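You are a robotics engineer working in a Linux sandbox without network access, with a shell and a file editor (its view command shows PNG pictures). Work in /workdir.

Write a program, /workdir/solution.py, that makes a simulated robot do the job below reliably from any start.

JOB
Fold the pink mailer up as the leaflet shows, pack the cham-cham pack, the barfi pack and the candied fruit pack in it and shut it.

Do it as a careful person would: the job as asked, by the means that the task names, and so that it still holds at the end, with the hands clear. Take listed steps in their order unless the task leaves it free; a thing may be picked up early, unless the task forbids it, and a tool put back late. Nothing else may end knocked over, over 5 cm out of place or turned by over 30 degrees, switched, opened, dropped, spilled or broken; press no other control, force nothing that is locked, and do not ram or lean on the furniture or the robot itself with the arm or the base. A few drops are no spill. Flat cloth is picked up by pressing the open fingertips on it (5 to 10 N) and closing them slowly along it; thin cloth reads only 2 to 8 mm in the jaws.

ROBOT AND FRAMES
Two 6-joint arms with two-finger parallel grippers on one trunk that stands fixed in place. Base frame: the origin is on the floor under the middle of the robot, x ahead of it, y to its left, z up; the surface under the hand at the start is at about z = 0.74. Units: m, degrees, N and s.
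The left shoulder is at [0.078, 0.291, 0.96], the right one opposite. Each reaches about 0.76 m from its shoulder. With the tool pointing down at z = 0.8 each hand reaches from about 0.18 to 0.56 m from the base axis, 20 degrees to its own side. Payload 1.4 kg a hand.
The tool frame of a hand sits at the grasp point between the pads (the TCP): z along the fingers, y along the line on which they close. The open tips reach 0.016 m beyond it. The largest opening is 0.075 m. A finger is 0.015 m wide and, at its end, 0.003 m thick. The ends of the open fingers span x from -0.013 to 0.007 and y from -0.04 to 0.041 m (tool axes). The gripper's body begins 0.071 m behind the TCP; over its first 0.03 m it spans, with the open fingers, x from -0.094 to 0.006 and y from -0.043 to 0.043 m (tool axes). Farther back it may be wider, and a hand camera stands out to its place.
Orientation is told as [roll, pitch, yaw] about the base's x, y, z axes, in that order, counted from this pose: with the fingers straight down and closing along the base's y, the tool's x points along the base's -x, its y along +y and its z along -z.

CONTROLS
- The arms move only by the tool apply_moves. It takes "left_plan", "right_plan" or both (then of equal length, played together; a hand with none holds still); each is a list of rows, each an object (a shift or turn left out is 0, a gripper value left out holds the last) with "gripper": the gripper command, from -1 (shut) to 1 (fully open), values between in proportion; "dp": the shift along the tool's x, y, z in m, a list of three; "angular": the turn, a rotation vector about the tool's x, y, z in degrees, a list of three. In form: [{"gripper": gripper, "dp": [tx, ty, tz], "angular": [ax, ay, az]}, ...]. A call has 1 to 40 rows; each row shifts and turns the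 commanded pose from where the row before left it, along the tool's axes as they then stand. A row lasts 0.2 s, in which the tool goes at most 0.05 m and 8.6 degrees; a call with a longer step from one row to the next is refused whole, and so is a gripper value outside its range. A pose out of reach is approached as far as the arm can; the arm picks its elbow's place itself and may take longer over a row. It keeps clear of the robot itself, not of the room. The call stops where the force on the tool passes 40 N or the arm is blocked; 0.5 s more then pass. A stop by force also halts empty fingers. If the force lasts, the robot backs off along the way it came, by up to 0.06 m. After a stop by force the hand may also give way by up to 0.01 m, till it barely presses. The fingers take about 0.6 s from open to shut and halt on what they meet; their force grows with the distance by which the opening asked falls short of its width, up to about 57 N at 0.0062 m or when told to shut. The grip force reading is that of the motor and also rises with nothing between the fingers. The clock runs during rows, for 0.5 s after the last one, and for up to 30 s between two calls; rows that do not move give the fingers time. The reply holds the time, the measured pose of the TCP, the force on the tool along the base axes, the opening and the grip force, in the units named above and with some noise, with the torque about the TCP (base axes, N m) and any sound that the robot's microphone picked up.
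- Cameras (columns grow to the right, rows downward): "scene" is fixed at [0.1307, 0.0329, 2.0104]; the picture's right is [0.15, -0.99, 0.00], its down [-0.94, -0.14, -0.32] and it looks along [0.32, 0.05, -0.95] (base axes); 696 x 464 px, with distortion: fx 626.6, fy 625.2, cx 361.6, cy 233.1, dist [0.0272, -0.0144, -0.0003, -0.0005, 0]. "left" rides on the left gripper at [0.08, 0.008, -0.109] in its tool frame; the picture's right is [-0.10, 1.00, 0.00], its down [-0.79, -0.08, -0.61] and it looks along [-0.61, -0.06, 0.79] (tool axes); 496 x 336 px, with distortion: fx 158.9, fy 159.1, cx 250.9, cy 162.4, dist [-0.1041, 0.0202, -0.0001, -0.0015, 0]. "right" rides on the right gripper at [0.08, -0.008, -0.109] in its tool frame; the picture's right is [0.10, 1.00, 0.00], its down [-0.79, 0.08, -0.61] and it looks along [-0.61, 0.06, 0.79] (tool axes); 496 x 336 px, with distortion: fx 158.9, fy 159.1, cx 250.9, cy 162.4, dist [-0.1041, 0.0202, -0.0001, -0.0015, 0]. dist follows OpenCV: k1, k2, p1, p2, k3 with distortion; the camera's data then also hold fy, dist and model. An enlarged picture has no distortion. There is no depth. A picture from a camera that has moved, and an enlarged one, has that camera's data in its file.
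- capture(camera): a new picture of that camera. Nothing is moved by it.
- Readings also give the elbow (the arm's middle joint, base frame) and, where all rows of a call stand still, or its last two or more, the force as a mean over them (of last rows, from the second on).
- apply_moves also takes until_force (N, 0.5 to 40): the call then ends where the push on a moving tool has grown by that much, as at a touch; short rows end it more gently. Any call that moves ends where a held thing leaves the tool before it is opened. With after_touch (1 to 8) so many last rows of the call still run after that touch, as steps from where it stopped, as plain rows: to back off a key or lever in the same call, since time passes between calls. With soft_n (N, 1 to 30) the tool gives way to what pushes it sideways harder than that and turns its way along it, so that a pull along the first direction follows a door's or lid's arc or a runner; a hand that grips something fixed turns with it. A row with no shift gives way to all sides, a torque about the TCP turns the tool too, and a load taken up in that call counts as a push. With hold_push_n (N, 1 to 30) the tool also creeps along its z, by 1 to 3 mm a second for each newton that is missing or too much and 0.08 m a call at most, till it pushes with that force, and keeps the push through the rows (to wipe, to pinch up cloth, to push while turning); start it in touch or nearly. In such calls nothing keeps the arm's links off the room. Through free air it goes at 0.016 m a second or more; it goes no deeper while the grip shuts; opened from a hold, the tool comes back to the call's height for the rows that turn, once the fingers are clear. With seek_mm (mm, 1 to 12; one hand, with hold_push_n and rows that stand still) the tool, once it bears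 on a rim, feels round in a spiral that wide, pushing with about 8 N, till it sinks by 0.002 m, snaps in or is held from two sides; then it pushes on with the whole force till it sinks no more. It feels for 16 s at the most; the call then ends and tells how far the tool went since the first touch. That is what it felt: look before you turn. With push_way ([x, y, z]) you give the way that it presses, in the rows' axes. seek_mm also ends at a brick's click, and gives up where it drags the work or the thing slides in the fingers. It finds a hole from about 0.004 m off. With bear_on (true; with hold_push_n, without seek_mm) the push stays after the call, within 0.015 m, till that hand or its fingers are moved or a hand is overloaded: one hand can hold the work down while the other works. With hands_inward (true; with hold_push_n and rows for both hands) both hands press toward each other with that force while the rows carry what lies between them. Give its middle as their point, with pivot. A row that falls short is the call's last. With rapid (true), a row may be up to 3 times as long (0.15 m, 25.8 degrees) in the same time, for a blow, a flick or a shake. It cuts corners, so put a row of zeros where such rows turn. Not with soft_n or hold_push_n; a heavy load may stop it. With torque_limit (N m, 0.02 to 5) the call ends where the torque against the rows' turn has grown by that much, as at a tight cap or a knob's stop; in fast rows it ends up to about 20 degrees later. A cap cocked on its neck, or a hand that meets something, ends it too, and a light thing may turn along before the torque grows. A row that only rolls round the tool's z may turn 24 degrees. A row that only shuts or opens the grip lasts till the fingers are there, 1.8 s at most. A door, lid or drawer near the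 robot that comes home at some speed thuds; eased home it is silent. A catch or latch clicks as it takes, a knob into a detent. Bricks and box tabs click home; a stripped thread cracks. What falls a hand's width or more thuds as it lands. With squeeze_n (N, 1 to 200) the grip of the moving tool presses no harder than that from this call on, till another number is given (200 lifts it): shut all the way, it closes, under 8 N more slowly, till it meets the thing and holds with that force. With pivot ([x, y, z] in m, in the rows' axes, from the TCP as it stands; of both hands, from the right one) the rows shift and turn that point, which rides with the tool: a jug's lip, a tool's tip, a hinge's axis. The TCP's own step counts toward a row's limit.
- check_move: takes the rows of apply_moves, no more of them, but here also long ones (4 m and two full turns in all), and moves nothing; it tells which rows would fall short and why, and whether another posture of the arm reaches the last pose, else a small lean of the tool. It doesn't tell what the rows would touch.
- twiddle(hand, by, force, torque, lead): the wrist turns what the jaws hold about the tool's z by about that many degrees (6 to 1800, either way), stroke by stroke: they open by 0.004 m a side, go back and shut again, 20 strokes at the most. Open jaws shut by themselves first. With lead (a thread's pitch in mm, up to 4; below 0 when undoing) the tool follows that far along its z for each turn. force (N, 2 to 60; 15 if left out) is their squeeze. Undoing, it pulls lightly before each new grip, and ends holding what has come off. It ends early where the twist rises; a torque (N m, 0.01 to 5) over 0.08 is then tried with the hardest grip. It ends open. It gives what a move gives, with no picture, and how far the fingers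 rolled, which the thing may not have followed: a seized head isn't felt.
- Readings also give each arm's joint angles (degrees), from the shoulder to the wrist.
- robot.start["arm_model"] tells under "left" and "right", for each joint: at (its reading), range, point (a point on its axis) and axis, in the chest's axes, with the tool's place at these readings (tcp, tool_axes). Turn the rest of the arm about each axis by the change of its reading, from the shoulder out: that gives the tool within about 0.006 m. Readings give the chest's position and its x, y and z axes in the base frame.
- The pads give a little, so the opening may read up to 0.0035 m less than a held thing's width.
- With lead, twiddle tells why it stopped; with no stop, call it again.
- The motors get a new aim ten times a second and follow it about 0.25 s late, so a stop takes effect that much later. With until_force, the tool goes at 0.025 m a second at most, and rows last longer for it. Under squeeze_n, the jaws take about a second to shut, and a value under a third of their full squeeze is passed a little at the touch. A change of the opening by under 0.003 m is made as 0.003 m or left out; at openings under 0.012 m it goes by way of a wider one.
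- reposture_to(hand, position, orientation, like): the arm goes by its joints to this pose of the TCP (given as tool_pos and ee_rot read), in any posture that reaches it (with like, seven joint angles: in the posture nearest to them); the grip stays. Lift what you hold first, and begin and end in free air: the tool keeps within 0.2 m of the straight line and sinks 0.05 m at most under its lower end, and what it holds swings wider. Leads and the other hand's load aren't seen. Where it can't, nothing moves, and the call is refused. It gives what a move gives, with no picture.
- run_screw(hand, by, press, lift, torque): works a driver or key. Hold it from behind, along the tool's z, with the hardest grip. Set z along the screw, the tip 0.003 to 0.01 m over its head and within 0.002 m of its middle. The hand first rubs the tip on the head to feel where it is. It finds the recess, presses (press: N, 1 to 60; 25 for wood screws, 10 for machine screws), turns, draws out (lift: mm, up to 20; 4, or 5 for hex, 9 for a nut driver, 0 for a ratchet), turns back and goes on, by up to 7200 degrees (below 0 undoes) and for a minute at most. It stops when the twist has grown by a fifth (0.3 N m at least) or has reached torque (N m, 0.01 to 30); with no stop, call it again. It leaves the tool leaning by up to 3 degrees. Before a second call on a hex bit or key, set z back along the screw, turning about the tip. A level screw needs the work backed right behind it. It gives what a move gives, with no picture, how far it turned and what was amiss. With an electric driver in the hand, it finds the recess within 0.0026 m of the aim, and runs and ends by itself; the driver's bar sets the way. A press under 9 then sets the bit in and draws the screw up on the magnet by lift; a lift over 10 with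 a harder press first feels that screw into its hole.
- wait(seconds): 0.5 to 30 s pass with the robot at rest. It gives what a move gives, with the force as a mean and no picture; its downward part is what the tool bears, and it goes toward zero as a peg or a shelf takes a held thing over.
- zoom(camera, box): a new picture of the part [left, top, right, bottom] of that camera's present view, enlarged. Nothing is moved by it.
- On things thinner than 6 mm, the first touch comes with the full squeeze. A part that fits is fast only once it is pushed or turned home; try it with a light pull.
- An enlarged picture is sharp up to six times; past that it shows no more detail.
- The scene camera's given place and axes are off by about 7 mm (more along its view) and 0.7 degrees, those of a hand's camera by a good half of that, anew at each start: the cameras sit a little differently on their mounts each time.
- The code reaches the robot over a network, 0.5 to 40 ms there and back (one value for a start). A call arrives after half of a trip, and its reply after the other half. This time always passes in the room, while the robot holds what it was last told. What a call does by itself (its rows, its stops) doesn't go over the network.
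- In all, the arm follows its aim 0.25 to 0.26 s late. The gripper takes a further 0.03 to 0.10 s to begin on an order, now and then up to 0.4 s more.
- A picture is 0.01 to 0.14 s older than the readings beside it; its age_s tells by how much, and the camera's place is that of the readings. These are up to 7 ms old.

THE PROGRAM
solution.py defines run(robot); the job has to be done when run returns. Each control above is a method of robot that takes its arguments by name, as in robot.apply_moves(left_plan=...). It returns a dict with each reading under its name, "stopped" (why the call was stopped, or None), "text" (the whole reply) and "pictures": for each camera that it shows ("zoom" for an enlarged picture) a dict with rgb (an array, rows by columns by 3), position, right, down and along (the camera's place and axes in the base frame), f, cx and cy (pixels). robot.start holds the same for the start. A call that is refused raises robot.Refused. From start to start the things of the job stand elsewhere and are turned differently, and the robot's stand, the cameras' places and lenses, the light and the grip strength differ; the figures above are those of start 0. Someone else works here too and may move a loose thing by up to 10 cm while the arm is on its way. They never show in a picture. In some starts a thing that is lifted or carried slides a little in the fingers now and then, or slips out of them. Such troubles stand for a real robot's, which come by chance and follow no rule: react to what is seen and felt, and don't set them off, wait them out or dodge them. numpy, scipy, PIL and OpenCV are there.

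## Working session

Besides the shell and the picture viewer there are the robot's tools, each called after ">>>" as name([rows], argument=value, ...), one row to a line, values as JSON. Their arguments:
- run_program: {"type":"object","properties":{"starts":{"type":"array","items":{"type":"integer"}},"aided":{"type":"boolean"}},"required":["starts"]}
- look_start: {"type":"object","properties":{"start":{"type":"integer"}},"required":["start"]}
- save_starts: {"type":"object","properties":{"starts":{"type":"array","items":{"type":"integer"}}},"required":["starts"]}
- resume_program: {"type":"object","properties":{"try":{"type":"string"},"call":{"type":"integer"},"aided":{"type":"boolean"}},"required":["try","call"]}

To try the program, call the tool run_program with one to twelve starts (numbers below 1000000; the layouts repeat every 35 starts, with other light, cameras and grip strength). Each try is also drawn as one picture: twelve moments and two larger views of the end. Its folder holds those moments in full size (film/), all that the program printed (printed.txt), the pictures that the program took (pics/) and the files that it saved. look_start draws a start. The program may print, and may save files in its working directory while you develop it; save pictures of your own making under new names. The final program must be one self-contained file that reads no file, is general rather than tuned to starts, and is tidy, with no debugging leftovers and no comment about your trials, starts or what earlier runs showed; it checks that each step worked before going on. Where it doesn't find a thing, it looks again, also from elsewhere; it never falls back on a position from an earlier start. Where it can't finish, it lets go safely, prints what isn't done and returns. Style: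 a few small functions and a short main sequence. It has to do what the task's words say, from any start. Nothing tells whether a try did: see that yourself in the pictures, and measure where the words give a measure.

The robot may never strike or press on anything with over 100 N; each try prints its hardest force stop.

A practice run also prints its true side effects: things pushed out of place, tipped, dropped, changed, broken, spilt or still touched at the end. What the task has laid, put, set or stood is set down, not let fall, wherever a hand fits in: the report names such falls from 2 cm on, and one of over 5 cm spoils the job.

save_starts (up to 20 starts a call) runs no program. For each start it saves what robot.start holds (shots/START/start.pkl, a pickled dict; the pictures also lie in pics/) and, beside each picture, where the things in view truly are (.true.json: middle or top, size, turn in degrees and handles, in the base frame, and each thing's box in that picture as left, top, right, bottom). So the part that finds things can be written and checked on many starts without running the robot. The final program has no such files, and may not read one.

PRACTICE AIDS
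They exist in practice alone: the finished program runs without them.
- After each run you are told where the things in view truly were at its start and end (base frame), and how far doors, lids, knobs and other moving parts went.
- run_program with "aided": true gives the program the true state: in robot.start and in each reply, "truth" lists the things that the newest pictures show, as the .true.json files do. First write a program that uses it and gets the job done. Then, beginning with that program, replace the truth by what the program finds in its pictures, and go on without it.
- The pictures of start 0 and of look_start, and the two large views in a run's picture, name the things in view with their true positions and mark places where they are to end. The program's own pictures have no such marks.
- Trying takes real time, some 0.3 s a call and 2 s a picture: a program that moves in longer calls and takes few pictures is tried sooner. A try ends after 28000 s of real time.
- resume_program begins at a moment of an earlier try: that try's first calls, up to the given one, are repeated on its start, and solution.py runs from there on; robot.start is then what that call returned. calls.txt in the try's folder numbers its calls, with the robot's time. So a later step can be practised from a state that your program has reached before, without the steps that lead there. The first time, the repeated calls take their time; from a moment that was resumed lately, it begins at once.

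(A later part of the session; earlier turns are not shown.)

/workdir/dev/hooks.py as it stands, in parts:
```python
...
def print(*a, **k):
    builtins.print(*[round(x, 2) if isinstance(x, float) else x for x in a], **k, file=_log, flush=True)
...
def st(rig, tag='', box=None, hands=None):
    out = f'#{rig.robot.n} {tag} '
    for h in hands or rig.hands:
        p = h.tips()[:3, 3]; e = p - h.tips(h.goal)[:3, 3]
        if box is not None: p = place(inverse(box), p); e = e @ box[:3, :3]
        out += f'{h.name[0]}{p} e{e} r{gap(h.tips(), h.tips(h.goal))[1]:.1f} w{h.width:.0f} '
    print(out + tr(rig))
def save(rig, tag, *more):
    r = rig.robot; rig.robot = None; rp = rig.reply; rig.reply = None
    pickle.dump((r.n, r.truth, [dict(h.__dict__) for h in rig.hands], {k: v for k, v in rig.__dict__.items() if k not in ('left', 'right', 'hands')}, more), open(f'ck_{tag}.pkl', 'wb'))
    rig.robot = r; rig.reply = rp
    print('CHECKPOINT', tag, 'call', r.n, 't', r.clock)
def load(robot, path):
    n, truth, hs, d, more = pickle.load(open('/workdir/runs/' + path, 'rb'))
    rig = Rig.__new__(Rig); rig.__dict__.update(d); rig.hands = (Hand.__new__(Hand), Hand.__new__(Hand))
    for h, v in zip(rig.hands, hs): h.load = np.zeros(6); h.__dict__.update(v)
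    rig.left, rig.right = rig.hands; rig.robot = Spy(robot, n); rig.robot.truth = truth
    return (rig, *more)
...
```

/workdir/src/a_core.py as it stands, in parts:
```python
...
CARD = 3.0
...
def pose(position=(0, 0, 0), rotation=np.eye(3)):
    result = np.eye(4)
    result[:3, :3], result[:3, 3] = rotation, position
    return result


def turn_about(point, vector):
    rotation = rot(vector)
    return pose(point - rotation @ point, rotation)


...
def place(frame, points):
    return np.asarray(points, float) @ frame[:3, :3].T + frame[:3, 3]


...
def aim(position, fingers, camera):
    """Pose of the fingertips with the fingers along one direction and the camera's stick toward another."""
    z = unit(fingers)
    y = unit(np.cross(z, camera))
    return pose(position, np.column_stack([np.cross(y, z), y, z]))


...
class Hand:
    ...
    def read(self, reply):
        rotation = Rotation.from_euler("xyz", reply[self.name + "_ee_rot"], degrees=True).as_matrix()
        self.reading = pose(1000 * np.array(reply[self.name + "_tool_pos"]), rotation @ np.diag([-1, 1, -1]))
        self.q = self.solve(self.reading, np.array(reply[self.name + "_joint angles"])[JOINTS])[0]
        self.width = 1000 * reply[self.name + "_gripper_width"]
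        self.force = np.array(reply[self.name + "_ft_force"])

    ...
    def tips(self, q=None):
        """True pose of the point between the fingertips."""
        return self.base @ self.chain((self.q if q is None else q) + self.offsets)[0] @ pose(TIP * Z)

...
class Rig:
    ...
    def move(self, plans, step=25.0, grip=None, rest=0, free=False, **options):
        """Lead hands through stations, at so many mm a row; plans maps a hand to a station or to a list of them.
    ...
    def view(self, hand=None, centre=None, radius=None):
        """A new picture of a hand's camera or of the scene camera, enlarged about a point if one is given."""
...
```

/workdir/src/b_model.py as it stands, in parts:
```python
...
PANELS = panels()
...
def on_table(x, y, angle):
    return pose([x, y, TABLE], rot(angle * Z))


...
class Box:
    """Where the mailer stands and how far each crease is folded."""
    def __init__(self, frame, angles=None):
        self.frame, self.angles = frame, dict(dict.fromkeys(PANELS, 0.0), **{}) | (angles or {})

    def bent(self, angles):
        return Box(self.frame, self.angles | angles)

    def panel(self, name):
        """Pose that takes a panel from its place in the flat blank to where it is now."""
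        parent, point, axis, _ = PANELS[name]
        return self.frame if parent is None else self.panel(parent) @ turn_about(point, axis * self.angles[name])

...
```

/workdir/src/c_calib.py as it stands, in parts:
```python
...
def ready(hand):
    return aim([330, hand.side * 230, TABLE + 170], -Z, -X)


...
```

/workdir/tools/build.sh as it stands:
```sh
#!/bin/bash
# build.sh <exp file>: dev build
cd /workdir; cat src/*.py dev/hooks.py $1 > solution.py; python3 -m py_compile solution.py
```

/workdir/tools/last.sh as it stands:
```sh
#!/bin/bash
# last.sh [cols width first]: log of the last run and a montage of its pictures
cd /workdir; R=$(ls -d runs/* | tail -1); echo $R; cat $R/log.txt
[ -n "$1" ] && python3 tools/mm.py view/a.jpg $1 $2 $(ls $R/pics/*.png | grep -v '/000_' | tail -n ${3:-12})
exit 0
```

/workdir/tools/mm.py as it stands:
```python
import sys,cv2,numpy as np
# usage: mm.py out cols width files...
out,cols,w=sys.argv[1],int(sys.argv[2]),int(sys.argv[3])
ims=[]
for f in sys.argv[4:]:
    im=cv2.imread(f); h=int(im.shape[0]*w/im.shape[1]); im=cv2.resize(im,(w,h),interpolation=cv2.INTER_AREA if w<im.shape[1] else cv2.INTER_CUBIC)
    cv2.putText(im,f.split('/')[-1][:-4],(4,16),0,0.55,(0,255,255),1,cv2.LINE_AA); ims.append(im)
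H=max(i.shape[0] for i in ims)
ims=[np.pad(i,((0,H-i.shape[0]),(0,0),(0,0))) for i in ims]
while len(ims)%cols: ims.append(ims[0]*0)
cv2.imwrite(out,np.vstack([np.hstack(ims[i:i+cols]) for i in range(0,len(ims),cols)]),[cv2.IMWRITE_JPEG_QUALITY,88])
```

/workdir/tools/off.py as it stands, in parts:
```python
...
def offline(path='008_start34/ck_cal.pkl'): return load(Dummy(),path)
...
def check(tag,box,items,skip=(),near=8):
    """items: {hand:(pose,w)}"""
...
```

View /workdir/start0/pics/000_scene.png

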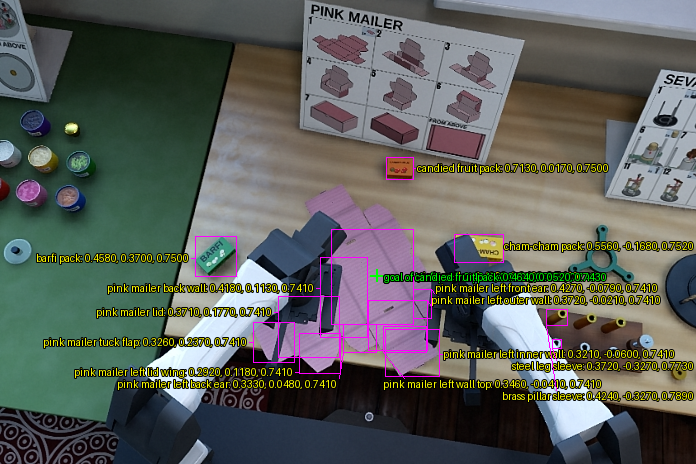

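```bash
cd /workdir; cat /tmp/t.py; ls view runs shots | head -80; cat dev/e12.py dev/e13.py dev/e10.py; python3 -c "
import json;d=json.load(open('shots/34/pics/000_scene.true.json')) if __import__('os').path.exists('shots/34/pics/000_scene.true.json') else None;print(str(d)[:3000])"
```

```text
exec(open('/workdir/tools/off.py').read())
rig,B=offline(); L,R=rig.hands
def lean(point,side,back,cam):
    return aim(point,[-np.tan(np.radians(side)),np.tan(np.radians(back)),-1],cam)
W=('wing',1)
for x0,y0,yaw in((380,0,-90),(400,0,-90),(400,0,-105)):
    b=Box(on_table(x0,y0,yaw)); print(x0,yaw)
    for a in(0,60):
        bb=b.bent({W:a}); check(f'pry{a}',bb,{R:(b.frame@lean(place(inverse(b.frame)@bb.panel(W),[126.5,171,1]),10,15,-Y)@pose(-20*Y*0),0),L:(b.frame@lean([-20,171,3],-30,15,-X-Y),0)})
    for psi in(0,15):
      for back,lid,om in((0,0,40),(30,0,35),(60,0,30),(90,0,25),(120,-30,25),(150,-60,25)):
        bb=b.bent({W:om,'back':back,'lid':lid}); G=bb.panel(W)@aim([103,168,1.5],-heading(psi),-Y)
        check(f'psi{psi} {back}',bb,{R:(G,3),L:(b.frame@lean([-30,20 if back<70 else -30,3],-35,25,-X),0)},skip=[W])
runs:
003_start0
004_start34
005_start20
005_start34
005_start8
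006_start19
006_start34
007_start14
008_start34
009_start34
010_start34
011_start34
012_start34
013_start34
014_start34
015_start34
016_start34
017_start34
018_start34
019_start34
020_start34
021_start34
022_start34
023_start34

shots:
0
1
10
11
12
13
14
15
16
17
18
19
2
20
21
22
23
24
25
26
27
28
29
3
30
31
32
33
34
4
5
6
7
8
9

view:
a.jpg
b.jpg
cal.pkl
f20.jpg
f34.jpg
f8.jpg
m0.jpg
m12.jpg
m24.jpg
rect.png
def exp(robot):
    rig,B=load(robot,'018_start34/ck_ear.pkl'); L,R=rig.hands
    W=lambda v: B[:3,:3]@v
    hold=lambda z,u=-30: B@aim([u,70,z],tilt(12,0),-Y)
    rig.move({L:[hold(3),hold(20),hold(20,-75),hold(3,-75),(hold(3,-75),-8*Z)]},step=15)
    f=lambda u,z,t,v=76: B@lower([u,v,z],tilt(t,180),-Y,0)
    rig.move({R:[f(142,8,38),f(140,1,38),f(131,1,38)]},step=6); st(rig,'under',B,[R])
    def at(a,r=43,off=4):
        d=np.array([np.cos(np.radians(a)),0,np.sin(np.radians(a))]); n=np.array([-d[2],0,d[0]])
        u,_,z=np.array([85,0,1.5])+r*d-off*n
        return f(u,max(z,1),np.clip(70-a*0.6,5,38)),n
    def go(angles,T,r=43):
        rig.move({R:[(at(a,r)[0],W(at(a)[1]*T)) for a in angles]},step=10); st(rig,f'{angles[-1]} T{T}',B,[R])
    go([20,30],1.5); go([45,60,75,90],1.5,38); go([75,60,45,20],0,38)
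    go([45,60,75,90,105,120],1.5,38); go([105,90,70,50,30],0,38)
    go([50,70,90,105,120,135,150],1.5,38); go([135,120,105,90,75,60,40],0,38)
    go([60,75,90,105,120,135,150,165],1.5,38); go([150,135,120,105,90,75,60,45],0,38)
    go([60,75,90,105,120,135,150,165,175],3,38); rig.robot.wait(seconds=10); go([165,150,135,120,105,90,75,60,45],0,38)
    rig.robot.wait(seconds=10); st(rig,'wait',B,[R])
    rig.robot.wait(seconds=30); st(rig,'wait',B,[R])
    save(rig,'ear2',B)
def exp(robot):
    rig,B=load(robot,'018_start34/ck_ear.pkl'); L,R=rig.hands
    W=lambda v: B[:3,:3]@v
    hold=lambda z,u=-30: B@aim([u,70,z],tilt(12,0),-Y)
    rig.move({L:[hold(3),hold(20),hold(20,-75),hold(3,-75),(hold(3,-75),-8*Z)]},step=15)
    f=lambda u,z,t,v=76: B@lower([u,v,z],tilt(t,180),-Y,0)
    rig.move({R:[f(142,8,38),f(140,1,38),f(131,1,38)]},step=6); st(rig,'under',B,[R])
    def at(a,r=43,off=4):
        d=np.array([np.cos(np.radians(a)),0,np.sin(np.radians(a))]); n=np.array([-d[2],0,d[0]])
        u,_,z=np.array([85,0,1.5])+r*d-off*n
        return f(u,max(z,1),np.clip(70-a*0.6,5,38)),n
    def go(angles,T,r=43):
        rig.move({R:[(at(a,r)[0],W(at(a)[1]*T)) for a in angles]},step=10); st(rig,f'{angles[-1]} T{T}',B,[R])
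    go([20,30],1.5); go([45,60,75,90],1.5,38); rig.robot.wait(seconds=10); st(rig,'10s',B,[R]); go([75,60,45,25],0,38)
    go([45,60,75,90],1.5,38); rig.robot.wait(seconds=30); st(rig,'30s',B,[R]); go([75,60,45,30],0,38)
    go([45,60,75,90,105,120],1.5,38); rig.robot.wait(seconds=30); st(rig,'30s',B,[R]); go([105,90,70,50,35],0,38)
    rig.robot.wait(seconds=10); st(rig,'wait',B,[R])
    rig.robot.wait(seconds=30); st(rig,'wait',B,[R])
def exp(robot):
    rig,B=load(robot,'008_start34/ck_cal.pkl'); L,R=rig.hands
    W=lambda v: B[:3,:3]@v
    hold=lambda z: B@aim([-30,70,z],tilt(12,0),-Y)
    w=0
    f=lambda u,z,t,v=76: B@lower([u,v,z],tilt(t,180),-Y,w)
    rig.move({L:hold(40),R:f(146,40,12)},grip={L:0,R:w},free=True); st(rig,'up',B)
    rig.move({L:[hold(3),(hold(3),-14*Z)]},step=8)
    t=8;N=7
    rig.move({R:[f(146,25,t),f(144,1,t),(f(144,1,t),-1*Z)]},step=8); st(rig,f'down {t}',B)
    rig.move({R:[(f(132,1,t),-1*Z),(f(132,1,t),W([-N,0,-1]))]},step=3); st(rig,f'in',B,[R]); print('   F',rig.reply['right_ft_force'],rig.reply['left_ft_force'])
    for k in range(14):
        a=rig.robot.truth['right back ear']['now']
        d=np.array([np.cos(np.radians(a)),0,np.sin(np.radians(a))]); n=np.array([-d[2],0,d[0]])
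        u,_,z=np.array([85,0,1])+47*d
        rig.move({R:(f(u,z,t),W(-N*d+n*(2+k*0.5)))},step=3); st(rig,f'{a} T{2+k*0.5}',B,[R]); print('   F',rig.reply['right_ft_force'])
        b=rig.robot.truth['right back ear']['now']
        if b<a-3 or b>60: break
    rig.view(R)
    rig.move({R:f(146,z+15,t)},step=8); st(rig,'off',B,[R])
    rig.robot.wait(seconds=10); st(rig,'wait',B,[R])
    save(rig,'ear',B)
{'time_s': 0.0, 'things': [{'name': 'pink mailer', 'centre': [0.412, -0.018, 0.741], 'size': [0.176, 0.103, 0.003], 'yaw': -97.0, 'tilt': 0, 'foot_top_z': [0.74, 0.743], 'box': [316, 223, 367, 277]}, {'name': 'cham-cham pack', 'centre': [0.368, -0.308, 0.752], 'size': [0.1, 0.045, 0.024], 'yaw': -166.0, 'tilt': 0, 'foot_top_z': [0.74, 0.764], 'box': [309, 328, 369, 371]}, {'name': 'pink mailer inside', 'top': [0.416, -0.018, 0.743], 'size': [0.132, 0.076], 'yaw': -97.0}, {'name': 'barfi pack', 'centre': [0.47, 0.261, 0.75], 'size': [0.075, 0.04, 0.02], 'yaw': 16.0, 'tilt': 0, 'foot_top_z': [0.74, 0.76], 'box': [333, 163, 367, 184]}, {'name': 'candied fruit pack', 'centre': [0.538, -0.327, 0.75], 'size': [0.055, 0.04, 0.02], 'yaw': 36.0, 'tilt': 0, 'foot_top_z': [0.74, 0.76], 'box': [414, 330, 451, 365]}, {'name': 'pink mailer left front ear', 'centre': [0.347, 0.099, 0.741], 'handles': [[0.353, 0.115, 0.741]], 'moves': 'turns', 'axis': [0.99, -0.13, 0.0], 'pivot': [0.342, 0.077, 0.741], 'now': -0.0, 'shut_open': [90.0, 0.0], 'box': [294, 212, 318, 225]}, {'name': 'pink mailer front wall', 'centre': [0.333, -0.007, 0.741], 'moves': 'turns', 'axis': [0.13, 0.99, 0.0], 'pivot': [0.361, -0.011, 0.741], 'now': 0.0, 'shut_open': [90.0, 0.0], 'box': [289, 224, 319, 277]}, {'name': 'pink mailer left outer wall', 'centre': [0.427, 0.099, 0.741], 'moves': 'turns', 'axis': [0.99, -0.13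, 0.0], 'pivot': [0.424, 0.07, 0.741], 'now': -0.0, 'shut_open': [90.0, 0.0], 'box': [318, 208, 364, 223]}, {'name': 'pink mailer left wall top', 'centre': [0.431, 0.131, 0.741], 'moves': 'turns', 'axis': [0.99, -0.13, 0.0], 'pivot': [0.431, 0.128, 0.741], 'now': -0.0, 'shut_open': [90.0, 0.0], 'box': [320, 206, 362, 208]}, {'name': 'pink mailer left inner wall', 'centre': [0.435, 0.162, 0.741], 'handles': [[0.438, 0.183, 0.741]], 'moves': 'turns', 'axis': [0.99, -0.13, 0.0], 'pivot': [0.432, 0.134, 0.741], 'now': -0.0, 'shut_open': [90.0, 0.0], 'box': [320, 192, 362, 207]}, {'name': 'pink mailer right front ear', 'centre': [0.321, -0.114, 0.741], 'handles': [[0.322, -0.132, 0.741]], 'moves': 'turns', 'axis': [-0.99, 0.13, 0.0], 'pivot': [0.321, -0.092, 0.741], 'now': -0.0, 'shut_open': [90.0, 0.0], 'box': [290, 275, 315, 292]}, {'name': 'pink mailer left back ear', 'centre': [0.504, 0.079, 0.741], 'handles': [[0.503, 0.096, 0.741]], 'moves': 'turns', 'axis': [0.99, -0.13, 0.0], 'pivot': [0.504, 0.057, 0.741], 'now': 0.0, 'shut_open': [90.0, 0.0], 'box': [364, 211, 388, 224]}, {'name': 'pink mailer right inner wall', 'centre': [0.39, -0.197, 0.741], 'handles': [[0.387, -0.218, 0.741]], 'moves': 'turns', 'axis': [-0.99, 0.13, 0.0], 'pivot': [0.393, -0.169, 0.741], 'now': -0.0, 'shut_open': [90.0, 0.0], 'box': [318, 297, 367, 320]}, {'name': 'pink mailer right wall top', 'centre': [0.394, -0.166, 0.741], 'moves': 'turns', 'axis': [-0.99, 0.13, 0.0], 'pivot': [0.394, -0.163, 0.741], 'now': -0.0, 'shut_open': [90.0, 0.0], 'box': [318, 295, 367, 298]}, {'name': 'pink mailer right o
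```

```bash
cd /workdir
python3 - <<'E'
import re
s=open('/workdir/src/b_model.py').read()
s=s.replace("self.frame, self.angles = frame, dict(dict.fromkeys(PANELS, 0.0), **{}) | (angles or {})","self.frame, self.angles = frame, dict.fromkeys(PANELS, 0.0) | (angles or {})")
open('/workdir/src/b_model.py','w').write(s)
E
cat > src/d_fold.py <<'E'


# ---------------------------------------------------------------- folding

def lean(frame, point, s, out, back, camera=-Y):
    """Fingertip pose at a point of the mailer, the wrist leaning out to side s and back toward the robot."""
    return frame @ aim(point, [-s * np.tan(np.radians(out)), np.tan(np.radians(back)), -1], camera)


def raised(target, height):
    return pose(height * Z) @ target


def lowest(target):
    """The same pose, shifted so that the lowest corner of the shut fingertips takes the place of their middle."""
    return target @ pose(np.sign(target[2, :3]) * [6, 2.5, 0])


def press(rig, hand, target, force):
    rig.move({hand: raised(target, 30)}, grip={hand: 0}, rest=1, free=True)
    rig.move({hand: [target, (target, -force * Z)]}, step=8)


def let_go(rig, hand, height=30):
    rig.move({hand: [hand.tips(hand.goal), raised(hand.tips(hand.goal), height)]}, step=12)


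def arc(s, crease, angle, radius, offset=0.0):
    """Place across a side crease, with the directions along the panel and of its folding."""
    along = np.array([s * np.cos(np.radians(angle)), 0, np.sin(np.radians(angle))])
    normal = np.array([-s * along[2], 0, s * along[0]])
    return crease + radius * along - offset * normal, along, normal
E
cat > /tmp/t.py <<'E'
exec(open('/workdir/tools/off.py').read())
rig,B=offline(); L,R=rig.hands
for x0 in(400,):
  b=Box(on_table(x0,0,-90)); F=b.frame
  for s,h,o in((1,R,L),(-1,L,R)):
    W=('wing',s); cr=np.array([s*76.7,168,1.5])
    b0=b.bent({('wing',1):97}) if s<0 else b
    H=lean(F,[-s*35,155,3],-s,18,25)
    for a,out,r in((0,8,50),(30,8,50),(10,38,40),(60,30,38),(110,15,38),(160,15,38)):
        p=arc(s,cr,a,r,3)[0]; p[2]=max(p[2],1)
        check(f's{s} a{a}',b0.bent({W:a}),{h:(lean(F,p,s,out,20),0),o:(H,0)})
  b=b.bent({('wing',1):95,('wing',-1):95})
  for psi in (15,25):
   for al,lam in((0,0),(30,30),(60,30),(90,30),(120,30),(150,30),(150,45)):
    bb=b.bent({'back':al,'lid':lam-al}); G=lean(bb.panel('lid'),[76,160,15],1,0,psi)
    check(f'psi{psi} {al} {lam}',bb,{R:(G,3),L:(lean(F,[-55,-10,3],-1,30,10),0)},skip=[('wing',1)])
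E
python3 /tmp/t.py
```

```text
s1 a0: r[18, 61, 64, 32, 89, 15] l[25, 60, 70, 20, 85, 27] hands body/body 113
s1 a30: r[18, 59, 62, 36, 89, 16] l[25, 60, 70, 20, 85, 27] hands body/body 109
s1 a10: r[9, 63, 70, 21, 57, 18] (wing, 1):finger4 l[25, 60, 70, 20, 85, 27] hands carriage/body 146
s1 a60: r[13, 59, 68, 27, 67, 19] (wing, 1):finger2 l[25, 60, 70, 20, 85, 27] hands carriage/body 119
s1 a110: r[21, 61, 56, 38, 84, 22] (wing, 1):finger5 l[25, 60, 70, 20, 85, 27] hands carriage/body 69
s1 a160: r[24, 66, 52, 37, 85, 24] l[25, 60, 70, 20, 85, 27] hands body/body 40
s-1 a0: l[17, 61, 64, 33, 88, 16] r[25, 60, 70, 20, 85, 26] (wing, 1):finger4 hands body/body 113
s-1 a30: l[18, 60, 62, 36, 88, 17] r[25, 60, 70, 20, 85, 26] (wing, 1):finger4 hands body/body 109
s-1 a10: l[8, 63, 69, 22, 57, 18] (wing, -1):finger4 r[25, 60, 70, 20, 85, 26] (wing, 1):finger4 hands carriage/body 146
s-1 a60: l[13, 59, 68, 27, 66, 20] (wing, -1):finger2 r[25, 60, 70, 20, 85, 26] (wing, 1):finger4 hands carriage/body 119
s-1 a110: l[21, 61, 56, 38, 83, 22] (wing, -1):finger5 r[25, 60, 70, 20, 85, 26] (wing, 1):finger4 hands carriage/body 69
s-1 a160: l[23, 66, 52, 37, 84, 24] r[25, 60, 70, 20, 85, 26] (wing, 1):finger4 hands body/body 40
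psi15 0 0: r[25, 76, 30, 59, 96, 20] l[24, 40, 112, 5, 67, 28] hands body/body 113
psi15 30 30: r[31, 40, 97, 1, 111, 20] l[24, 40, 112, 5, 67, 28] hands body/body 100
psi15 60 30: r[33, 34, 102, 3, 112, 21] l[24, 40, 112, 5, 67, 28] hands body/body 104
psi15 90 30: r[35, 29, 108, 3, 114, 23] l[24, 40, 112, 5, 67, 28] back:finger5 lid:carriage7 (back ear, -1):finger2 (wing, -1):body0 hands body/body 107
psi15 120 30: r[37, 26, 115, 0, 115, 25] l[24, 40, 112, 5, 67, 28] back:finger0 lid:finger0 (back ear, -1):finger0 (wing, -1):finger0 hands body/body 103
psi15 150 30: r[39, 26, 121, -5, 117, 27] l[24, 40, 112, 5, 67, 28] back:finger0 lid:finger0 (back ear, -1):finger6 (wing, -1):finger0 hands body/body 95
psi15 150 45: r[45, 25, 135, -31, 128, 23] l[24, 40, 112, 5, 67, 28] back:finger0 lid:finger0 flap:carriage0 (back ear, -1):finger6 (wing, -1):finger0 hands body/body 94
psi25 0 0: r[27, 61, 62, 34, 101, 21] l[24, 40, 112, 5, 67, 28] hands body/body 105
psi25 30 30: r[33, 38, 108, -18, 116, 17] l[24, 40, 112, 5, 67, 28] hands body/body 98
psi25 60 30: r[35, 32, 112, -15, 118, 18] l[24, 40, 112, 5, 67, 28] hands body/body 101
psi25 90 30: r[37, 27, 118, -15, 120, 20] l[24, 40, 112, 5, 67, 28] back:finger5 lid:carriage7 (back ear, -1):finger2 (wing, -1):body0 hands body/body 102
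psi25 120 30: r[40, 25, 125, -18, 122, 22] l[24, 40, 112, 5, 67, 28] back:finger0 lid:finger0 (back ear, -1):finger0 (wing, -1):finger0 hands body/body 99
psi25 150 30: r[42, 26, 129, -23, 123, 24] l[24, 40, 112, 5, 67, 28] back:finger0 lid:finger0 (back ear, -1):finger6 (wing, -1):finger0 hands body/body 92
psi25 150 45: r[48, 31, 141, -54, 134, 17] table:camera22 trunk x184 l[24, 40, 112, 5, 67, 28] back:finger0 lid:finger0 flap:carriage0 (back ear, -1):finger6 (wing, -1):finger0 hands body/body 93
```

```bash
cd /workdir; cat > dev/e16.py <<'E'
def exp(robot):
    rig,B=load(robot,'008_start34/ck_cal.pkl'); L,R=rig.hands
    W=lambda v: B[:3,:3]@v
    for s,h,o in((1,R,L),(-1,L,R)):
        cr=np.array([s*76.7,170,1.5]); nm=('right' if s>0 else 'left')+' lid wing'
        def f(p,out): return lowest(lean(B,[p[0],p[1],max(p[2],0.5)],s,out,18))
        H=lowest(lean(B,[-s*35,158,3],-s,20,25))
        rig.move({h:f([s*150,170,50],10),o:raised(H,60)},grip={L:0,R:0},step=30,free=True)
        press(rig,o,H,16); st(rig,'hold',B)
        N=10
        rig.move({h:[f([s*137,170,20],8),f([s*135,170,0],8),(f([s*135,170,0],8),-1.5*Z),(f([s*126,170,0],8),-1.5*Z)]},step=6)
        rig.move({h:(f([s*126,170,0],8),W([-s*N,0,-1.5])),o:(H,W([s*N*.6,0,-16]))},step=6); st(rig,'in',B)
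        for a,T in((0,2),(5,4),(10,5),(15,6),(20,6),(26,5),(32,4),(40,3)):
            p,d,n=arc(s,cr,a,49.8,1)
            rig.move({h:(f(p,8),W(-N*d+T*n))},step=3); st(rig,f'{a} T{T}',B,[h])
        rig.move({h:[f(p,8),f(p+[s*20,0,10],8)],o:(H,-12*Z)},step=8); st(rig,'off',B)
        rig.view(h)
        rig.move({h:[f([s*140,170,10],38),f([s*138,170,0],38),f([s*121,170,0],38)]},step=8); st(rig,'under',B,[h])
        def at(a,r=38,T=2):
            p,d,n=arc(s,cr,a,r,2.5); return f(p,np.clip(70-a*0.6,15,38)),W(n*T)
        rig.move({h:[at(20,42,3),at(30,42,3)]+[at(a) for a in range(45,161,15)]+[at(160)]},step=10); st(rig,'over',B)
        rig.robot.wait(seconds=8); st(rig,'held',B,[h])
        rig.move({h:[at(a,T=0) for a in(150,130,110,90,75)]},step=14); st(rig,'back',B,[h])
        let_go(rig,h,40); let_go(rig,o,70); st(rig,'done',B)
    rig.view(R)
    save(rig,'wings',B)
E
tools/build.sh dev/e16.py
```

```text
(no output)
```

>>> resume_program(try="008_start34", call=29, aided=true)

```text
start 34: the program ran to its end; ended at 96 s after 37 calls; force stops 0; side effects: sweet box lid is still touched; sweet box left dust is still touched; picture: runs/024_start34/film.png
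truly, at the start (base frame, m): pink mailer middle [0.412, -0.018, 0.741], turned -97.0 degrees; cham-cham pack middle [0.368, -0.308, 0.752], turned -166.0 degrees; pink mailer inside top [0.416, -0.018, 0.743], turned -97.0 degrees; barfi pack middle [0.47, 0.261, 0.75], turned 16.0 degrees; candied fruit pack middle [0.538, -0.327, 0.75], turned 36.0 degrees; pink mailer left front ear middle [0.347, 0.099, 0.741], turned to -0.0 degrees (shut 90.0, open 0.0); pink mailer front wall middle [0.333, -0.007, 0.741], turned to 0.0 degrees (shut 90.0, open 0.0); pink mailer left outer wall middle [0.427, 0.099, 0.741], turned to -0.0 degrees (shut 90.0, open 0.0); pink mailer left wall top middle [0.431, 0.131, 0.741], turned to -0.0 degrees (shut 90.0, open 0.0); pink mailer left inner wall middle [0.435, 0.162, 0.741], turned to -0.0 degrees (shut 90.0, open 0.0); pink mailer right front ear middle [0.321, -0.114, 0.741], turned to -0.0 degrees (shut 90.0, open 0.0); pink mailer left back ear middle [0.504, 0.079, 0.741], turned to 0.0 degrees (shut 90.0, open 0.0); pink mailer right inner wall middle [0.39, -0.197, 0.741], turned to -0.0 degrees (shut 90.0, open 0.0); pink mailer right wall top middle [0.394, -0.166, 0.741], turned to -0.0 degrees (shut 90.0, open 0.0); pink mailer right outer wall middle [0.398, -0.134, 0.741], turned to -0.0 degrees (shut 90.0, open 0.0); pink mailer back wall middle [0.492, -0.028, 0.741], turned to -0.0 degrees (shut 90.0, open 0.0)
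truly, at the end (base frame, m): pink mailer middle [0.414, -0.019, 0.742], turned -97.0 degrees; cham-cham pack middle [0.368, -0.308, 0.752], turned -166.0 degrees; pink mailer inside top [0.418, -0.02, 0.743], turned -97.0 degrees; barfi pack middle [0.47, 0.261, 0.75], turned 16.0 degrees; candied fruit pack middle [0.538, -0.327, 0.75], turned 36.0 degrees; pink mailer right lid wing middle [0.564, -0.112, 0.762], turned to 96.5 degrees (shut 90.0, open 0.0); pink mailer left lid wing middle [0.584, 0.06, 0.744], turned to 7.7 degrees (shut 90.0, open 0.0); pink mailer lid middle [0.572, -0.038, 0.741], turned to 0.0 degrees (shut 90.0, open 0.0); pink mailer back wall middle [0.494, -0.028, 0.741], turned to -0.0 degrees (shut 90.0, open 0.0); pink mailer tuck flap middle [0.647, -0.046, 0.742], turned to 0.0 degrees (shut 90.0, open 0.0); pink mailer left back ear middle [0.505, 0.078, 0.742], turned to 0.0 degrees (shut 90.0, open 0.0); pink mailer right back ear middle [0.48, -0.135, 0.742], turned to 0.1 degrees (shut 90.0, open 0.0); pink mailer left wall top middle [0.431, 0.13, 0.742], turned to -0.0 degrees (shut 90.0, open 0.0); pink mailer left outer wall middle [0.427, 0.098, 0.742], turned to -0.0 degrees (shut 90.0, open 0.0); pink mailer right outer wall middle [0.4, -0.136, 0.742], turned to 0.0 degrees (shut 90.0, open 0.0); pink mailer left inner wall middle [0.435, 0.161, 0.742], turned to -0.0 degrees (shut 90.0, open 0.0)
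truly, parts that move: pink mailer left front ear turns from 90 (shut) to 0 (open) degrees: -0 at the start, -0 to -0 on the way, -0 at the end; pink mailer front wall turns from 90 (shut) to 0 (open) degrees: 0 at the start, 0 to 0 on the way, 0 at the end; pink mailer left outer wall turns from 90 (shut) to 0 (open) degrees: -0 at the start, -0 to -0 on the way, -0 at the end; pink mailer left wall top turns from 90 (shut) to 0 (open) degrees: -0 at the start, -0 to -0 on the way, -0 at the end; pink mailer left inner wall turns from 90 (shut) to 0 (open) degrees: -0 at the start, -0 to -0 on the way, -0 at the end; pink mailer right front ear turns from 90 (shut) to 0 (open) degrees: -0 at the start, -0 to -0 on the way, 0 at the end; pink mailer left back ear turns from 90 (shut) to 0 (open) degrees: 0 at the start, 0 to 0 on the way, 0 at the end; pink mailer right inner wall turns from 90 (shut) to 0 (open) degrees: -0 at the start, -0 to -0 on the way, -0 at the end
```

```bash
cd /workdir; tools/last.sh 3 1488 3
```

```text
runs/024_start34
#32 hold l[-34.1 158.6   2.6] e[-0.7 -4.9 -3.5] r1.3 w0 r[145.7 175.4  53.2] e[-2.1 -0.4  1. ] r0.3 w0 [412 -18 742 y-97 t0] L0 lw0 rw0 B-0 T0 lbe0 rbe0 lo0 rt-0 ro-0 ri-0
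#34 in l[-29.4 158.6   4.3] e[ 4.1 -4.8 -1.8] r1.1 w0 r[121.8 175.2   5. ] e[-2.  -0.5  2.3] r0.2 w0 [412 -18 742 y-97 t0] rw-0 L0 lw0 B-0 T0 rbe0 lbe0 ro-0 rt-0 lo0 ri-0
#35 0 T2 r[122.  175.6   6.1] e[-2.3 -0.1  3.4] r0.1 w0 [412 -18 742 y-97 t0] rw0 L0 lw0 B-0 T0 rbe0 lbe0 ro-0 rt-0 lo0 ri-0
#36 5 T4 r[120.6 177.8  16.4] e[-3.6  2.1  9.4] r0.5 w0 [413 -18 742 y-97 t0] rw12 L0 lw0 B-0 T0 rbe0 lbe0 ro0 rt-0 lo0 ri-0
#37 10 T5 r[117.9 178.4  23.6] e[-5.8  2.7 12.2] r1.1 w0 [413 -19 742 y-97 t0] rw20 L0 lw0 B-0 T0 rbe0 lbe0 ro0 rt-0 lo0 ri-0
#38 15 T6 r[ 40.6 178.5  54.9] e[-82.2   2.8  39.3] r14.6 w0 [413 -19 742 y-96 t0] L0 lw0 rw8 B-0 T0 lbe0 rbe0 lo0 lt-0 ro0 rt-0
#39 20 T6 r[ 35.6 181.1  59.8] e[-86.1   5.4  40. ] r15.9 w0 [413 -19 742 y-96 t0] L0 lw0 B-0 rw8 T0 lbe0 rbe0 lo0 lt-0 ro0 li-0
#40 26 T5 r[ 37.4 176.4  58.8] e[-82.3   0.7  34.2] r14.9 w0 [413 -19 742 y-96 t0] L0 lw0 B-0 rw8 T0 lbe0 rbe0 lo0 lt-0 ro0 rt-0
#41 32 T4 r[ 40.4 172.8  57.6] e[-76.8  -2.9  28.4] r13.8 w0 [413 -19 742 y-96 t0] L0 lw0 rw8 B-0 T0 lbe0 rbe0 lo0 ro0 lt-0 rt-0
#42 40 T3 r[ 47.4 168.   54.3] e[-65.9  -7.7  19.3] r11.5 w0 [413 -19 742 y-96 t0] L0 lw0 rw8 B-0 T0 lbe0 rbe0 lo0 ro0 lt-0 rt-0
#43 off l[-33.8 160.5   4.4] e[-0.4 -3.  -1.7] r0.9 w0 r[134.1 173.9  44.9] e[ 0.9 -1.8  0. ] r0.4 w0 [413 -19 742 y-96 t0] L0 lw0 rw8 B-0 T0 lbe0 rbe0 rt-0 ro0 lo0 ri-0
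#45 under r[123.7 177.8   4.2] e[3.7 2.  1. ] r0.4 w0 [413 -19 742 y-96 t0] rw8 L0 lw0 B-0 T0 rbe0 lbe0 rt-0 ro0 lo0 ri-0
#46 over l[-33.9 160.5   4.4] e[-0.5 -3.  -1.7] r0.9 w0 r[ 40.2 177.3  19.2] e[0.3 1.5 0. ] r0.6 w0 [413 -19 742 y-96 t0] rw162 L0 lw0 B-0 T0 lbe0 rbe0 lo0 ro0 lt-0 rt-0
#47 held r[ 40.2 177.3  19.2] e[0.3 1.5 0. ] r0.6 w0 [413 -19 742 y-96 t0] rw162 L0 lw0 B-0 T0 lbe0 rbe0 lo0 ro0 lt-0 rt-0
#48 back r[ 87.1 176.4  40.9] e[-0.3  0.7  0.8] r0.2 w0 [413 -19 742 y-96 t0] rw96 L0 lw0 B-0 T0 rbe0 lbe0 lo0 ro0 rt-0 lt-0
#50 done l[-31.9 163.4  75.9] e[ 1.5 -0.1 -0.3] r0.7 w0 r[ 87.  177.5  81.3] e[-0.4  1.7  1.2] r0.4 w0 [414 -20 742 y-96 t0] rw96 L0 lw0 B-0 T0 rbe0 lbe0 ro0 lo0 rt-0 lt-0
#53 hold l[-149.4  175.7   49.5] e[-1.5 -0.  -2.7] r0.2 w0 r[ 33.9 159.3   2.8] e[ 0.4 -4.2 -3.4] r0.8 w0 [414 -20 742 y-96 t0] rw96 L0 lw0 B-0 T0 rbe0 lbe0 ro0 lt-0 lo0 li-0
#55 in l[-120.8  172.1    5.3] e[ 3.  -3.6  2.7] r0.6 w0 r[ 30.  159.8   4.5] e[-3.5 -3.7 -1.6] r0.5 w0 [414 -20 742 y-96 t0] lw-0 rw96 L0 B-0 lbe0 T0 rbe0 lo0 lt-0 li-0 ro0
#56 0 T2 l[-120.5  174.3    7.6] e[ 3.8 -1.4  4.9] r0.6 w0 [414 -20 742 y-96 t0] lw0 rw96 L0 B-0 lbe0 T0 rbe0 lo0 lt-0 li-0 ro0
#57 5 T4 l[-83.9 180.2  34.9] e[40.3  4.6 27.9] r7.1 w0 [414 -19 742 y-97 t0] rw96 lw5 L0 B-0 T0 lbe0 rbe0 ro0 lo0 lt-0 rt-0
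#58 10 T5 l[-37.5 174.7  46.5] e[86.2 -0.9 35.1] r13.5 w0 [414 -19 742 y-97 t0] rw96 L0 lw5 B-0 T0 rbe0 lbe0 ro0 lo0 rt-0 lt-0
#59 15 T6 l[-33.9 177.2  55.2] e[89.   1.7 39.6] r14.6 w0 [414 -19 742 y-97 t0] rw96 L0 lw5 B-0 T0 rbe0 lbe0 ro0 rt-0 lo0 lt-0
#60 20 T6 l[-32.8 174.9  54.6] e[88.9 -0.5 34.8] r14.5 w0 [414 -19 742 y-97 t0] rw96 L0 lw5 B-0 T0 rbe0 lbe0 ro0 lo0 rt-0 lt-0
#61 26 T5 l[-34.1 172.1  57. ] e[85.7 -3.3 32.4] r14.2 w0 [414 -19 742 y-97 t0] rw96 L0 lw5 B-0 T0 rbe0 lbe0 ro0 lo0 rt-0 lt-0
#62 32 T4 l[-36.  167.6  56.4] e[81.4 -7.6 27.2] r13.1 w0 [414 -19 742 y-97 t0] rw96 L0 lw5 B-0 T0 rbe0 lbe0 ro0 lo0 rt-0 lt-0
#63 40 T3 l[-42.4 161.4  48.4] e[ 71.  -13.5  13.6] r11.1 w0 [414 -19 742 y-97 t0] rw96 L0 lw5 B-0 T0 rbe0 lbe0 ro0 lo-0 lt-0 rt-0
#64 off l[-132.6  178.4   52.9] e[0.7 3.1 8.1] r1.2 w0 r[ 34.3 160.8   4.6] e[ 0.8 -2.7 -1.5] r0.6 w0 [414 -19 742 y-97 t0] rw96 L0 lw5 B-0 T0 rbe0 lbe0 ro0 lo-0 lt-0 li-0
#66 under l[-126.   175.5    7.6] e[-6.  -0.3  4.4] r1.0 w0 [414 -19 742 y-97 t0] rw96 lw8 L0 B-0 T0 lbe0 rbe0 ro0 li-0 rt-0 ri-0 rfe0
Traceback (most recent call last):
  File "solution.py", line 625, in run
    try: exp(robot)
         ~~~^^^^^^^
  File "solution.py", line 653, in exp
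    rig.move({h:[at(20,42,3),at(30,42,3)]+[at(a) for a in range(45,161,15)]+[at(160)]},step=10); st(rig,'over',B)
    ~~~~~~~~^^^^^^^^^^^^^^^^^^^^^^^^^^^^^^^^^^^^^^^^^^^^^^^^^^^^^^^^^^^^^^^^^^^^^^^^^^^^^^^^^^^
  File "solution.py", line 219, in move
    done = self.play(self.in_short_rows({h: h.commands(p + p[-1:] * rest) for h, p in paths.items()}), **options)
                                            ~~~~~~~~~~^^^^^^^^^^^^^^^^^^^
  File "solution.py", line 160, in commands
    raise Failed(f"the {self.name} hand cannot reach {target[:3, 3].round()}")
<run_path>.Failed: the left hand cannot reach [587.   9. 773.]

real 76.7 cpu 1.19
```

```bash
cd /workdir; cat >> src/d_fold.py <<'E'


def pry(rig, hand, edge, outward, camera, back, press_n=22, squeeze=12, roll=22, opening=70):
    """Lift a flat panel by its cut edge: one fingertip stands on the card, the other pad grips the edge."""
    axis = np.cross(outward, Z)
    along = axis * np.sign(axis @ camera)
    foot = edge - (opening - 5) * outward + CARD * Z
    stance = turn_about(foot, -2.5 * axis) @ aim(foot + opening / 2 * outward, -Z - np.tan(np.radians(back)) * along, camera)
    stance = raised(stance, 6 * np.sin(np.radians(abs(back))))

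    def standing(target, toe):
        force = -press_n * Z
        torque = np.cross(foot - target[:3, 3], force) + np.cross(target[:3, 3] - foot, -toe * Z)
        return target, np.r_[force - toe * Z, torque / 1000]

    rig.move({hand: raised(stance, 25)}, grip={hand: opening}, rest=1, free=True)
    rig.move({hand: [stance, standing(stance, 3)]}, step=8); st(rig, 'stand', None, [hand])
    stance = pose(-2.5 * outward) @ stance
    rig.move({hand: standing(stance, 3)}, grip={hand: 0}, rest=4, squeeze_n=squeeze); st(rig, 'squeeze', None, [hand])
    for a in (roll / 3, roll * 2 / 3, roll):
        rolled = turn_about(foot, a * axis) @ stance
        rig.move({hand: standing(rolled, -3)}, step=3); st(rig, f'roll{a:.0f}', None, [hand])
    rig.move({hand: [rolled, raised(rolled, 5)]}, grip={hand: 75}, squeeze_n=200)
    let_go(rig, hand); st(rig, 'off', None, [hand])
E
cat > dev/e17.py <<'E'
def exp(robot):
    rig,B=load(robot,'008_start34/ck_cal.pkl'); L,R=rig.hands
    W=lambda v: B[:3,:3]@v
    pry(rig,R,place(B,[126.5,170,0]),W(X),W(-Y),32)
    pry(rig,R,place(B,[210.6,0,0]),W(X),W(-Y),0,opening=75)
    pry(rig,R,place(B,[45,-109.3,0]),W(-Y),W(X),0,opening=75,squeeze=16,press_n=25)
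    rig.move({R:ready(R)})
    pry(rig,L,place(B,[-210.6,0,0]),W(-X),W(-Y),0,opening=75,squeeze=8,press_n=16,roll=30)
E
tools/build.sh dev/e17.py
```

```text
(no output)
```

>>> resume_program(try="008_start34", call=29, aided=true)

```text
start 34: the program ran to its end; ended at 104 s after 33 calls; force stops 0; side effects: none; picture: runs/025_start34/film.png
truly, at the start (base frame, m): pink mailer middle [0.412, -0.018, 0.741], turned -97.0 degrees; cham-cham pack middle [0.368, -0.308, 0.752], turned -166.0 degrees; pink mailer inside top [0.416, -0.018, 0.743], turned -97.0 degrees; barfi pack middle [0.47, 0.261, 0.75], turned 16.0 degrees; candied fruit pack middle [0.538, -0.327, 0.75], turned 36.0 degrees; pink mailer left front ear middle [0.347, 0.099, 0.741], turned to -0.0 degrees (shut 90.0, open 0.0); pink mailer front wall middle [0.333, -0.007, 0.741], turned to 0.0 degrees (shut 90.0, open 0.0); pink mailer left outer wall middle [0.427, 0.099, 0.741], turned to -0.0 degrees (shut 90.0, open 0.0); pink mailer left wall top middle [0.431, 0.131, 0.741], turned to -0.0 degrees (shut 90.0, open 0.0); pink mailer left inner wall middle [0.435, 0.162, 0.741], turned to -0.0 degrees (shut 90.0, open 0.0); pink mailer right front ear middle [0.321, -0.114, 0.741], turned to -0.0 degrees (shut 90.0, open 0.0); pink mailer left back ear middle [0.504, 0.079, 0.741], turned to 0.0 degrees (shut 90.0, open 0.0); pink mailer right inner wall middle [0.39, -0.197, 0.741], turned to -0.0 degrees (shut 90.0, open 0.0); pink mailer right wall top middle [0.394, -0.166, 0.741], turned to -0.0 degrees (shut 90.0, open 0.0); pink mailer right outer wall middle [0.398, -0.134, 0.741], turned to -0.0 degrees (shut 90.0, open 0.0); pink mailer back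 wall middle [0.492, -0.028, 0.741], turned to -0.0 degrees (shut 90.0, open 0.0)
truly, at the end (base frame, m): pink mailer middle [0.412, -0.006, 0.742], turned -95.0 degrees; cham-cham pack middle [0.368, -0.308, 0.752], turned -166.0 degrees; pink mailer inside top [0.416, -0.006, 0.743], turned -95.0 degrees; barfi pack middle [0.47, 0.261, 0.75], turned 16.0 degrees; candied fruit pack middle [0.538, -0.327, 0.75], turned 36.0 degrees; pink mailer left wall top middle [0.425, 0.143, 0.742], turned to 0.3 degrees (shut 90.0, open 0.0); pink mailer left outer wall middle [0.422, 0.111, 0.742], turned to -0.0 degrees (shut 90.0, open 0.0); pink mailer left inner wall middle [0.428, 0.175, 0.742], turned to -0.1 degrees (shut 90.0, open 0.0); pink mailer left back ear middle [0.5, 0.094, 0.742], turned to 0.0 degrees (shut 90.0, open 0.0); pink mailer left front ear middle [0.343, 0.108, 0.745], turned to 0.0 degrees (shut 90.0, open 0.0); pink mailer left lid wing middle [0.58, 0.078, 0.742], turned to 0.0 degrees (shut 90.0, open 0.0); pink mailer back wall middle [0.492, -0.013, 0.742], turned to 0.0 degrees (shut 90.0, open 0.0); pink mailer front wall middle [0.332, 0.001, 0.745], turned to 7.2 degrees (shut 90.0, open 0.0); pink mailer right inner wall middle [0.396, -0.187, 0.742], turned to -0.7 degrees (shut 90.0, open 0.0); pink mailer right wall top middle [0.399, -0.155, 0.742], turned to 0.7 degrees (shut 90.0, open 0.0); pink mailer lid middle [0.571, -0.02, 0.742], turned to -0.0 degrees (shut 90.0, open 0.0)
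truly, parts that move: pink mailer left front ear turns from 90 (shut) to 0 (open) degrees: -0 at the start, -0 to -0 on the way, 0 at the end; pink mailer front wall turns from 90 (shut) to 0 (open) degrees: 0 at the start, 0 to 25.4 on the way, 7.2 at the end; pink mailer left outer wall turns from 90 (shut) to 0 (open) degrees: -0 at the start, -0 to -0 on the way, -0 at the end; pink mailer left wall top turns from 90 (shut) to 0 (open) degrees: -0 at the start, -0 to 0.3 on the way, 0.3 at the end; pink mailer left inner wall turns from 90 (shut) to 0 (open) degrees: -0 at the start, -0.1 to -0 on the way, -0.1 at the end; pink mailer right front ear turns from 90 (shut) to 0 (open) degrees: -0 at the start, -0 to -0 on the way, 0 at the end; pink mailer left back ear turns from 90 (shut) to 0 (open) degrees: 0 at the start, 0 to 0 on the way, 0 at the end; pink mailer right inner wall turns from 90 (shut) to 0 (open) degrees: -0 at the start, -0.7 to 12.8 on the way, -0.7 at the end
```

```bash
cd /workdir; tools/last.sh | sed -E 's/ [A-Za-z]+-?0\b//g'
```

```text
runs/025_start34
  STOP 31 stopped in row 14 (right hand): the arm was blocked (hand on something outside); the commanded pose is now the measured one
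#31 stand r[ 561.5 -134.8  746.7] e[0. 0. 0.].0 w70 [412 -18 742 y-97]
  STOP 32 stopped in row 14 (right hand): the arm was blocked (hand on something outside); the commanded pose is now the measured one
#32 squeeze r[ 563.3 -135.7  747. ] e[0. 0. 0.].0 w54 [413 -17 742 y-97] rw1
  STOP 33 stopped in row 8 (right hand): the arm was blocked (hand on something outside); the commanded pose is now the measured one
#33 roll7 r[ 566.3 -136.   752.1] e[0. 0. 0.].0 w40 [415 -15 742 y-95]
  STOP 34 stopped in row 8 (right hand): the arm was blocked (hand on something outside); the commanded pose is now the measured one
#34 roll15 r[ 567.3 -125.5  750.8] e[0. 0. 0.].0 [414 -19 742 y-97]
#35 roll22 r[ 559.5 -123.8  743.7] e[ -3.5   6.  -13. ] r2.1 [414 -19 742 y-97]
#37 off r[ 558.1 -135.   786.5] e[-4.8 -5.2 -5.2] r2.2 w75 [410 -13 742 y-95]
#39 stand r[ 379.9 -197.4  739.2] e[-3.3 -2.9 -2.1] r1.2 w74 [410 -13 742 y-95]
#40 squeeze r[ 380.  -192.6  739.7] e[-3.6 -0.6 -1.6] r1.1 w67 [410 -14 742 y-95]
#41 roll7 r[ 380.4 -192.3  744.6] e[-3.2 -0.4 -1.2] r1.0 w67 [410 -14 741 y-95] ri4 rt4
#42 roll15 r[ 381.  -191.   749.1] e[-2.6  0.2 -1.2].8 w66 [410 -14 741 y-95] ri8 rt8
#43 roll22 r[ 381.5 -191.   753.9] e[-2.3 -1.  -0.7] r1.0 w63 [410 -14 741 y-95] ri13 rt12
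#45 off r[ 385.  -193.1  788. ] e[ 1.2 -3.  -1.6] r1.2 w75 [411 -14 742 y-95] ri-1 rt1
#47 stand r[315.1 -53.7 736.6] e[-9.  -1.  -4.8] r1.9 w75 [411 -14 741 y-95] rt1 ri-1
#48 squeeze r[319.5 -54.4 738. ] e[-7.  -1.3 -3.3] r1.8 w68 [410 -13 741 y-95] rt1 ri-1
#49 roll7 r[323.2 -51.8 745.4] e[-3.5  1.2 -0.4].7 w67 [410 -13 741 y-95] F8 rt1 ri-1
#50 roll15 r[324.7 -52.  749.8] e[-2.5  1.1 -0.4].5 w66 [410 -13 741 y-95] F17 rt1 ri-1
#51 roll22 r[323.7 -51.4 754.2] e[-4.7  1.8 -0.4] r1.5 w60 [410 -13 741 y-95] F25 rt1 ri-1
#53 off r[327.6 -51.4 787.9] e[-0.9  1.9 -1.6] r1.0 w75 [411 -14 742 y-95] F7 rt1 ri-1
#56 stand l[427.5 155.3 741.1] e[-1.2 -3.5 -0.2] r2.4 w75 [411 -14 742 y-95] F7 ri-1 rt1
#57 squeeze l[427.6 156.5 741.3] e[-0.6  0.2 -0. ] r2.7 w71 [411 -14 742 y-95] F7 ri-1 rt1
#58 roll10 l[426.4 149.6 745.8] e[-1.9 -6.4 -1.7].9 w58 [411 -13 742 y-95] F7 ri-1 rt1
#59 roll20 l[426.3 142.9 747.8] e[ -1.8 -11.9  -5.6] r1.5 w33 [412 -9 742 y-95] F7 ri-1 rt1
#60 roll30 l[426.4 137.8 747.1] e[ -1.4 -14.7 -11.9] r1.9 w14 [412 -5 742 y-95] F7 ri-1 rt1
#62 off l[429.7 149.4 794. ] e[ 1.9 -3.  -0.1].7 w75 [412 -6 742 y-95] F7 ri-1 rt1
real 87.21 cpu 0.91
```

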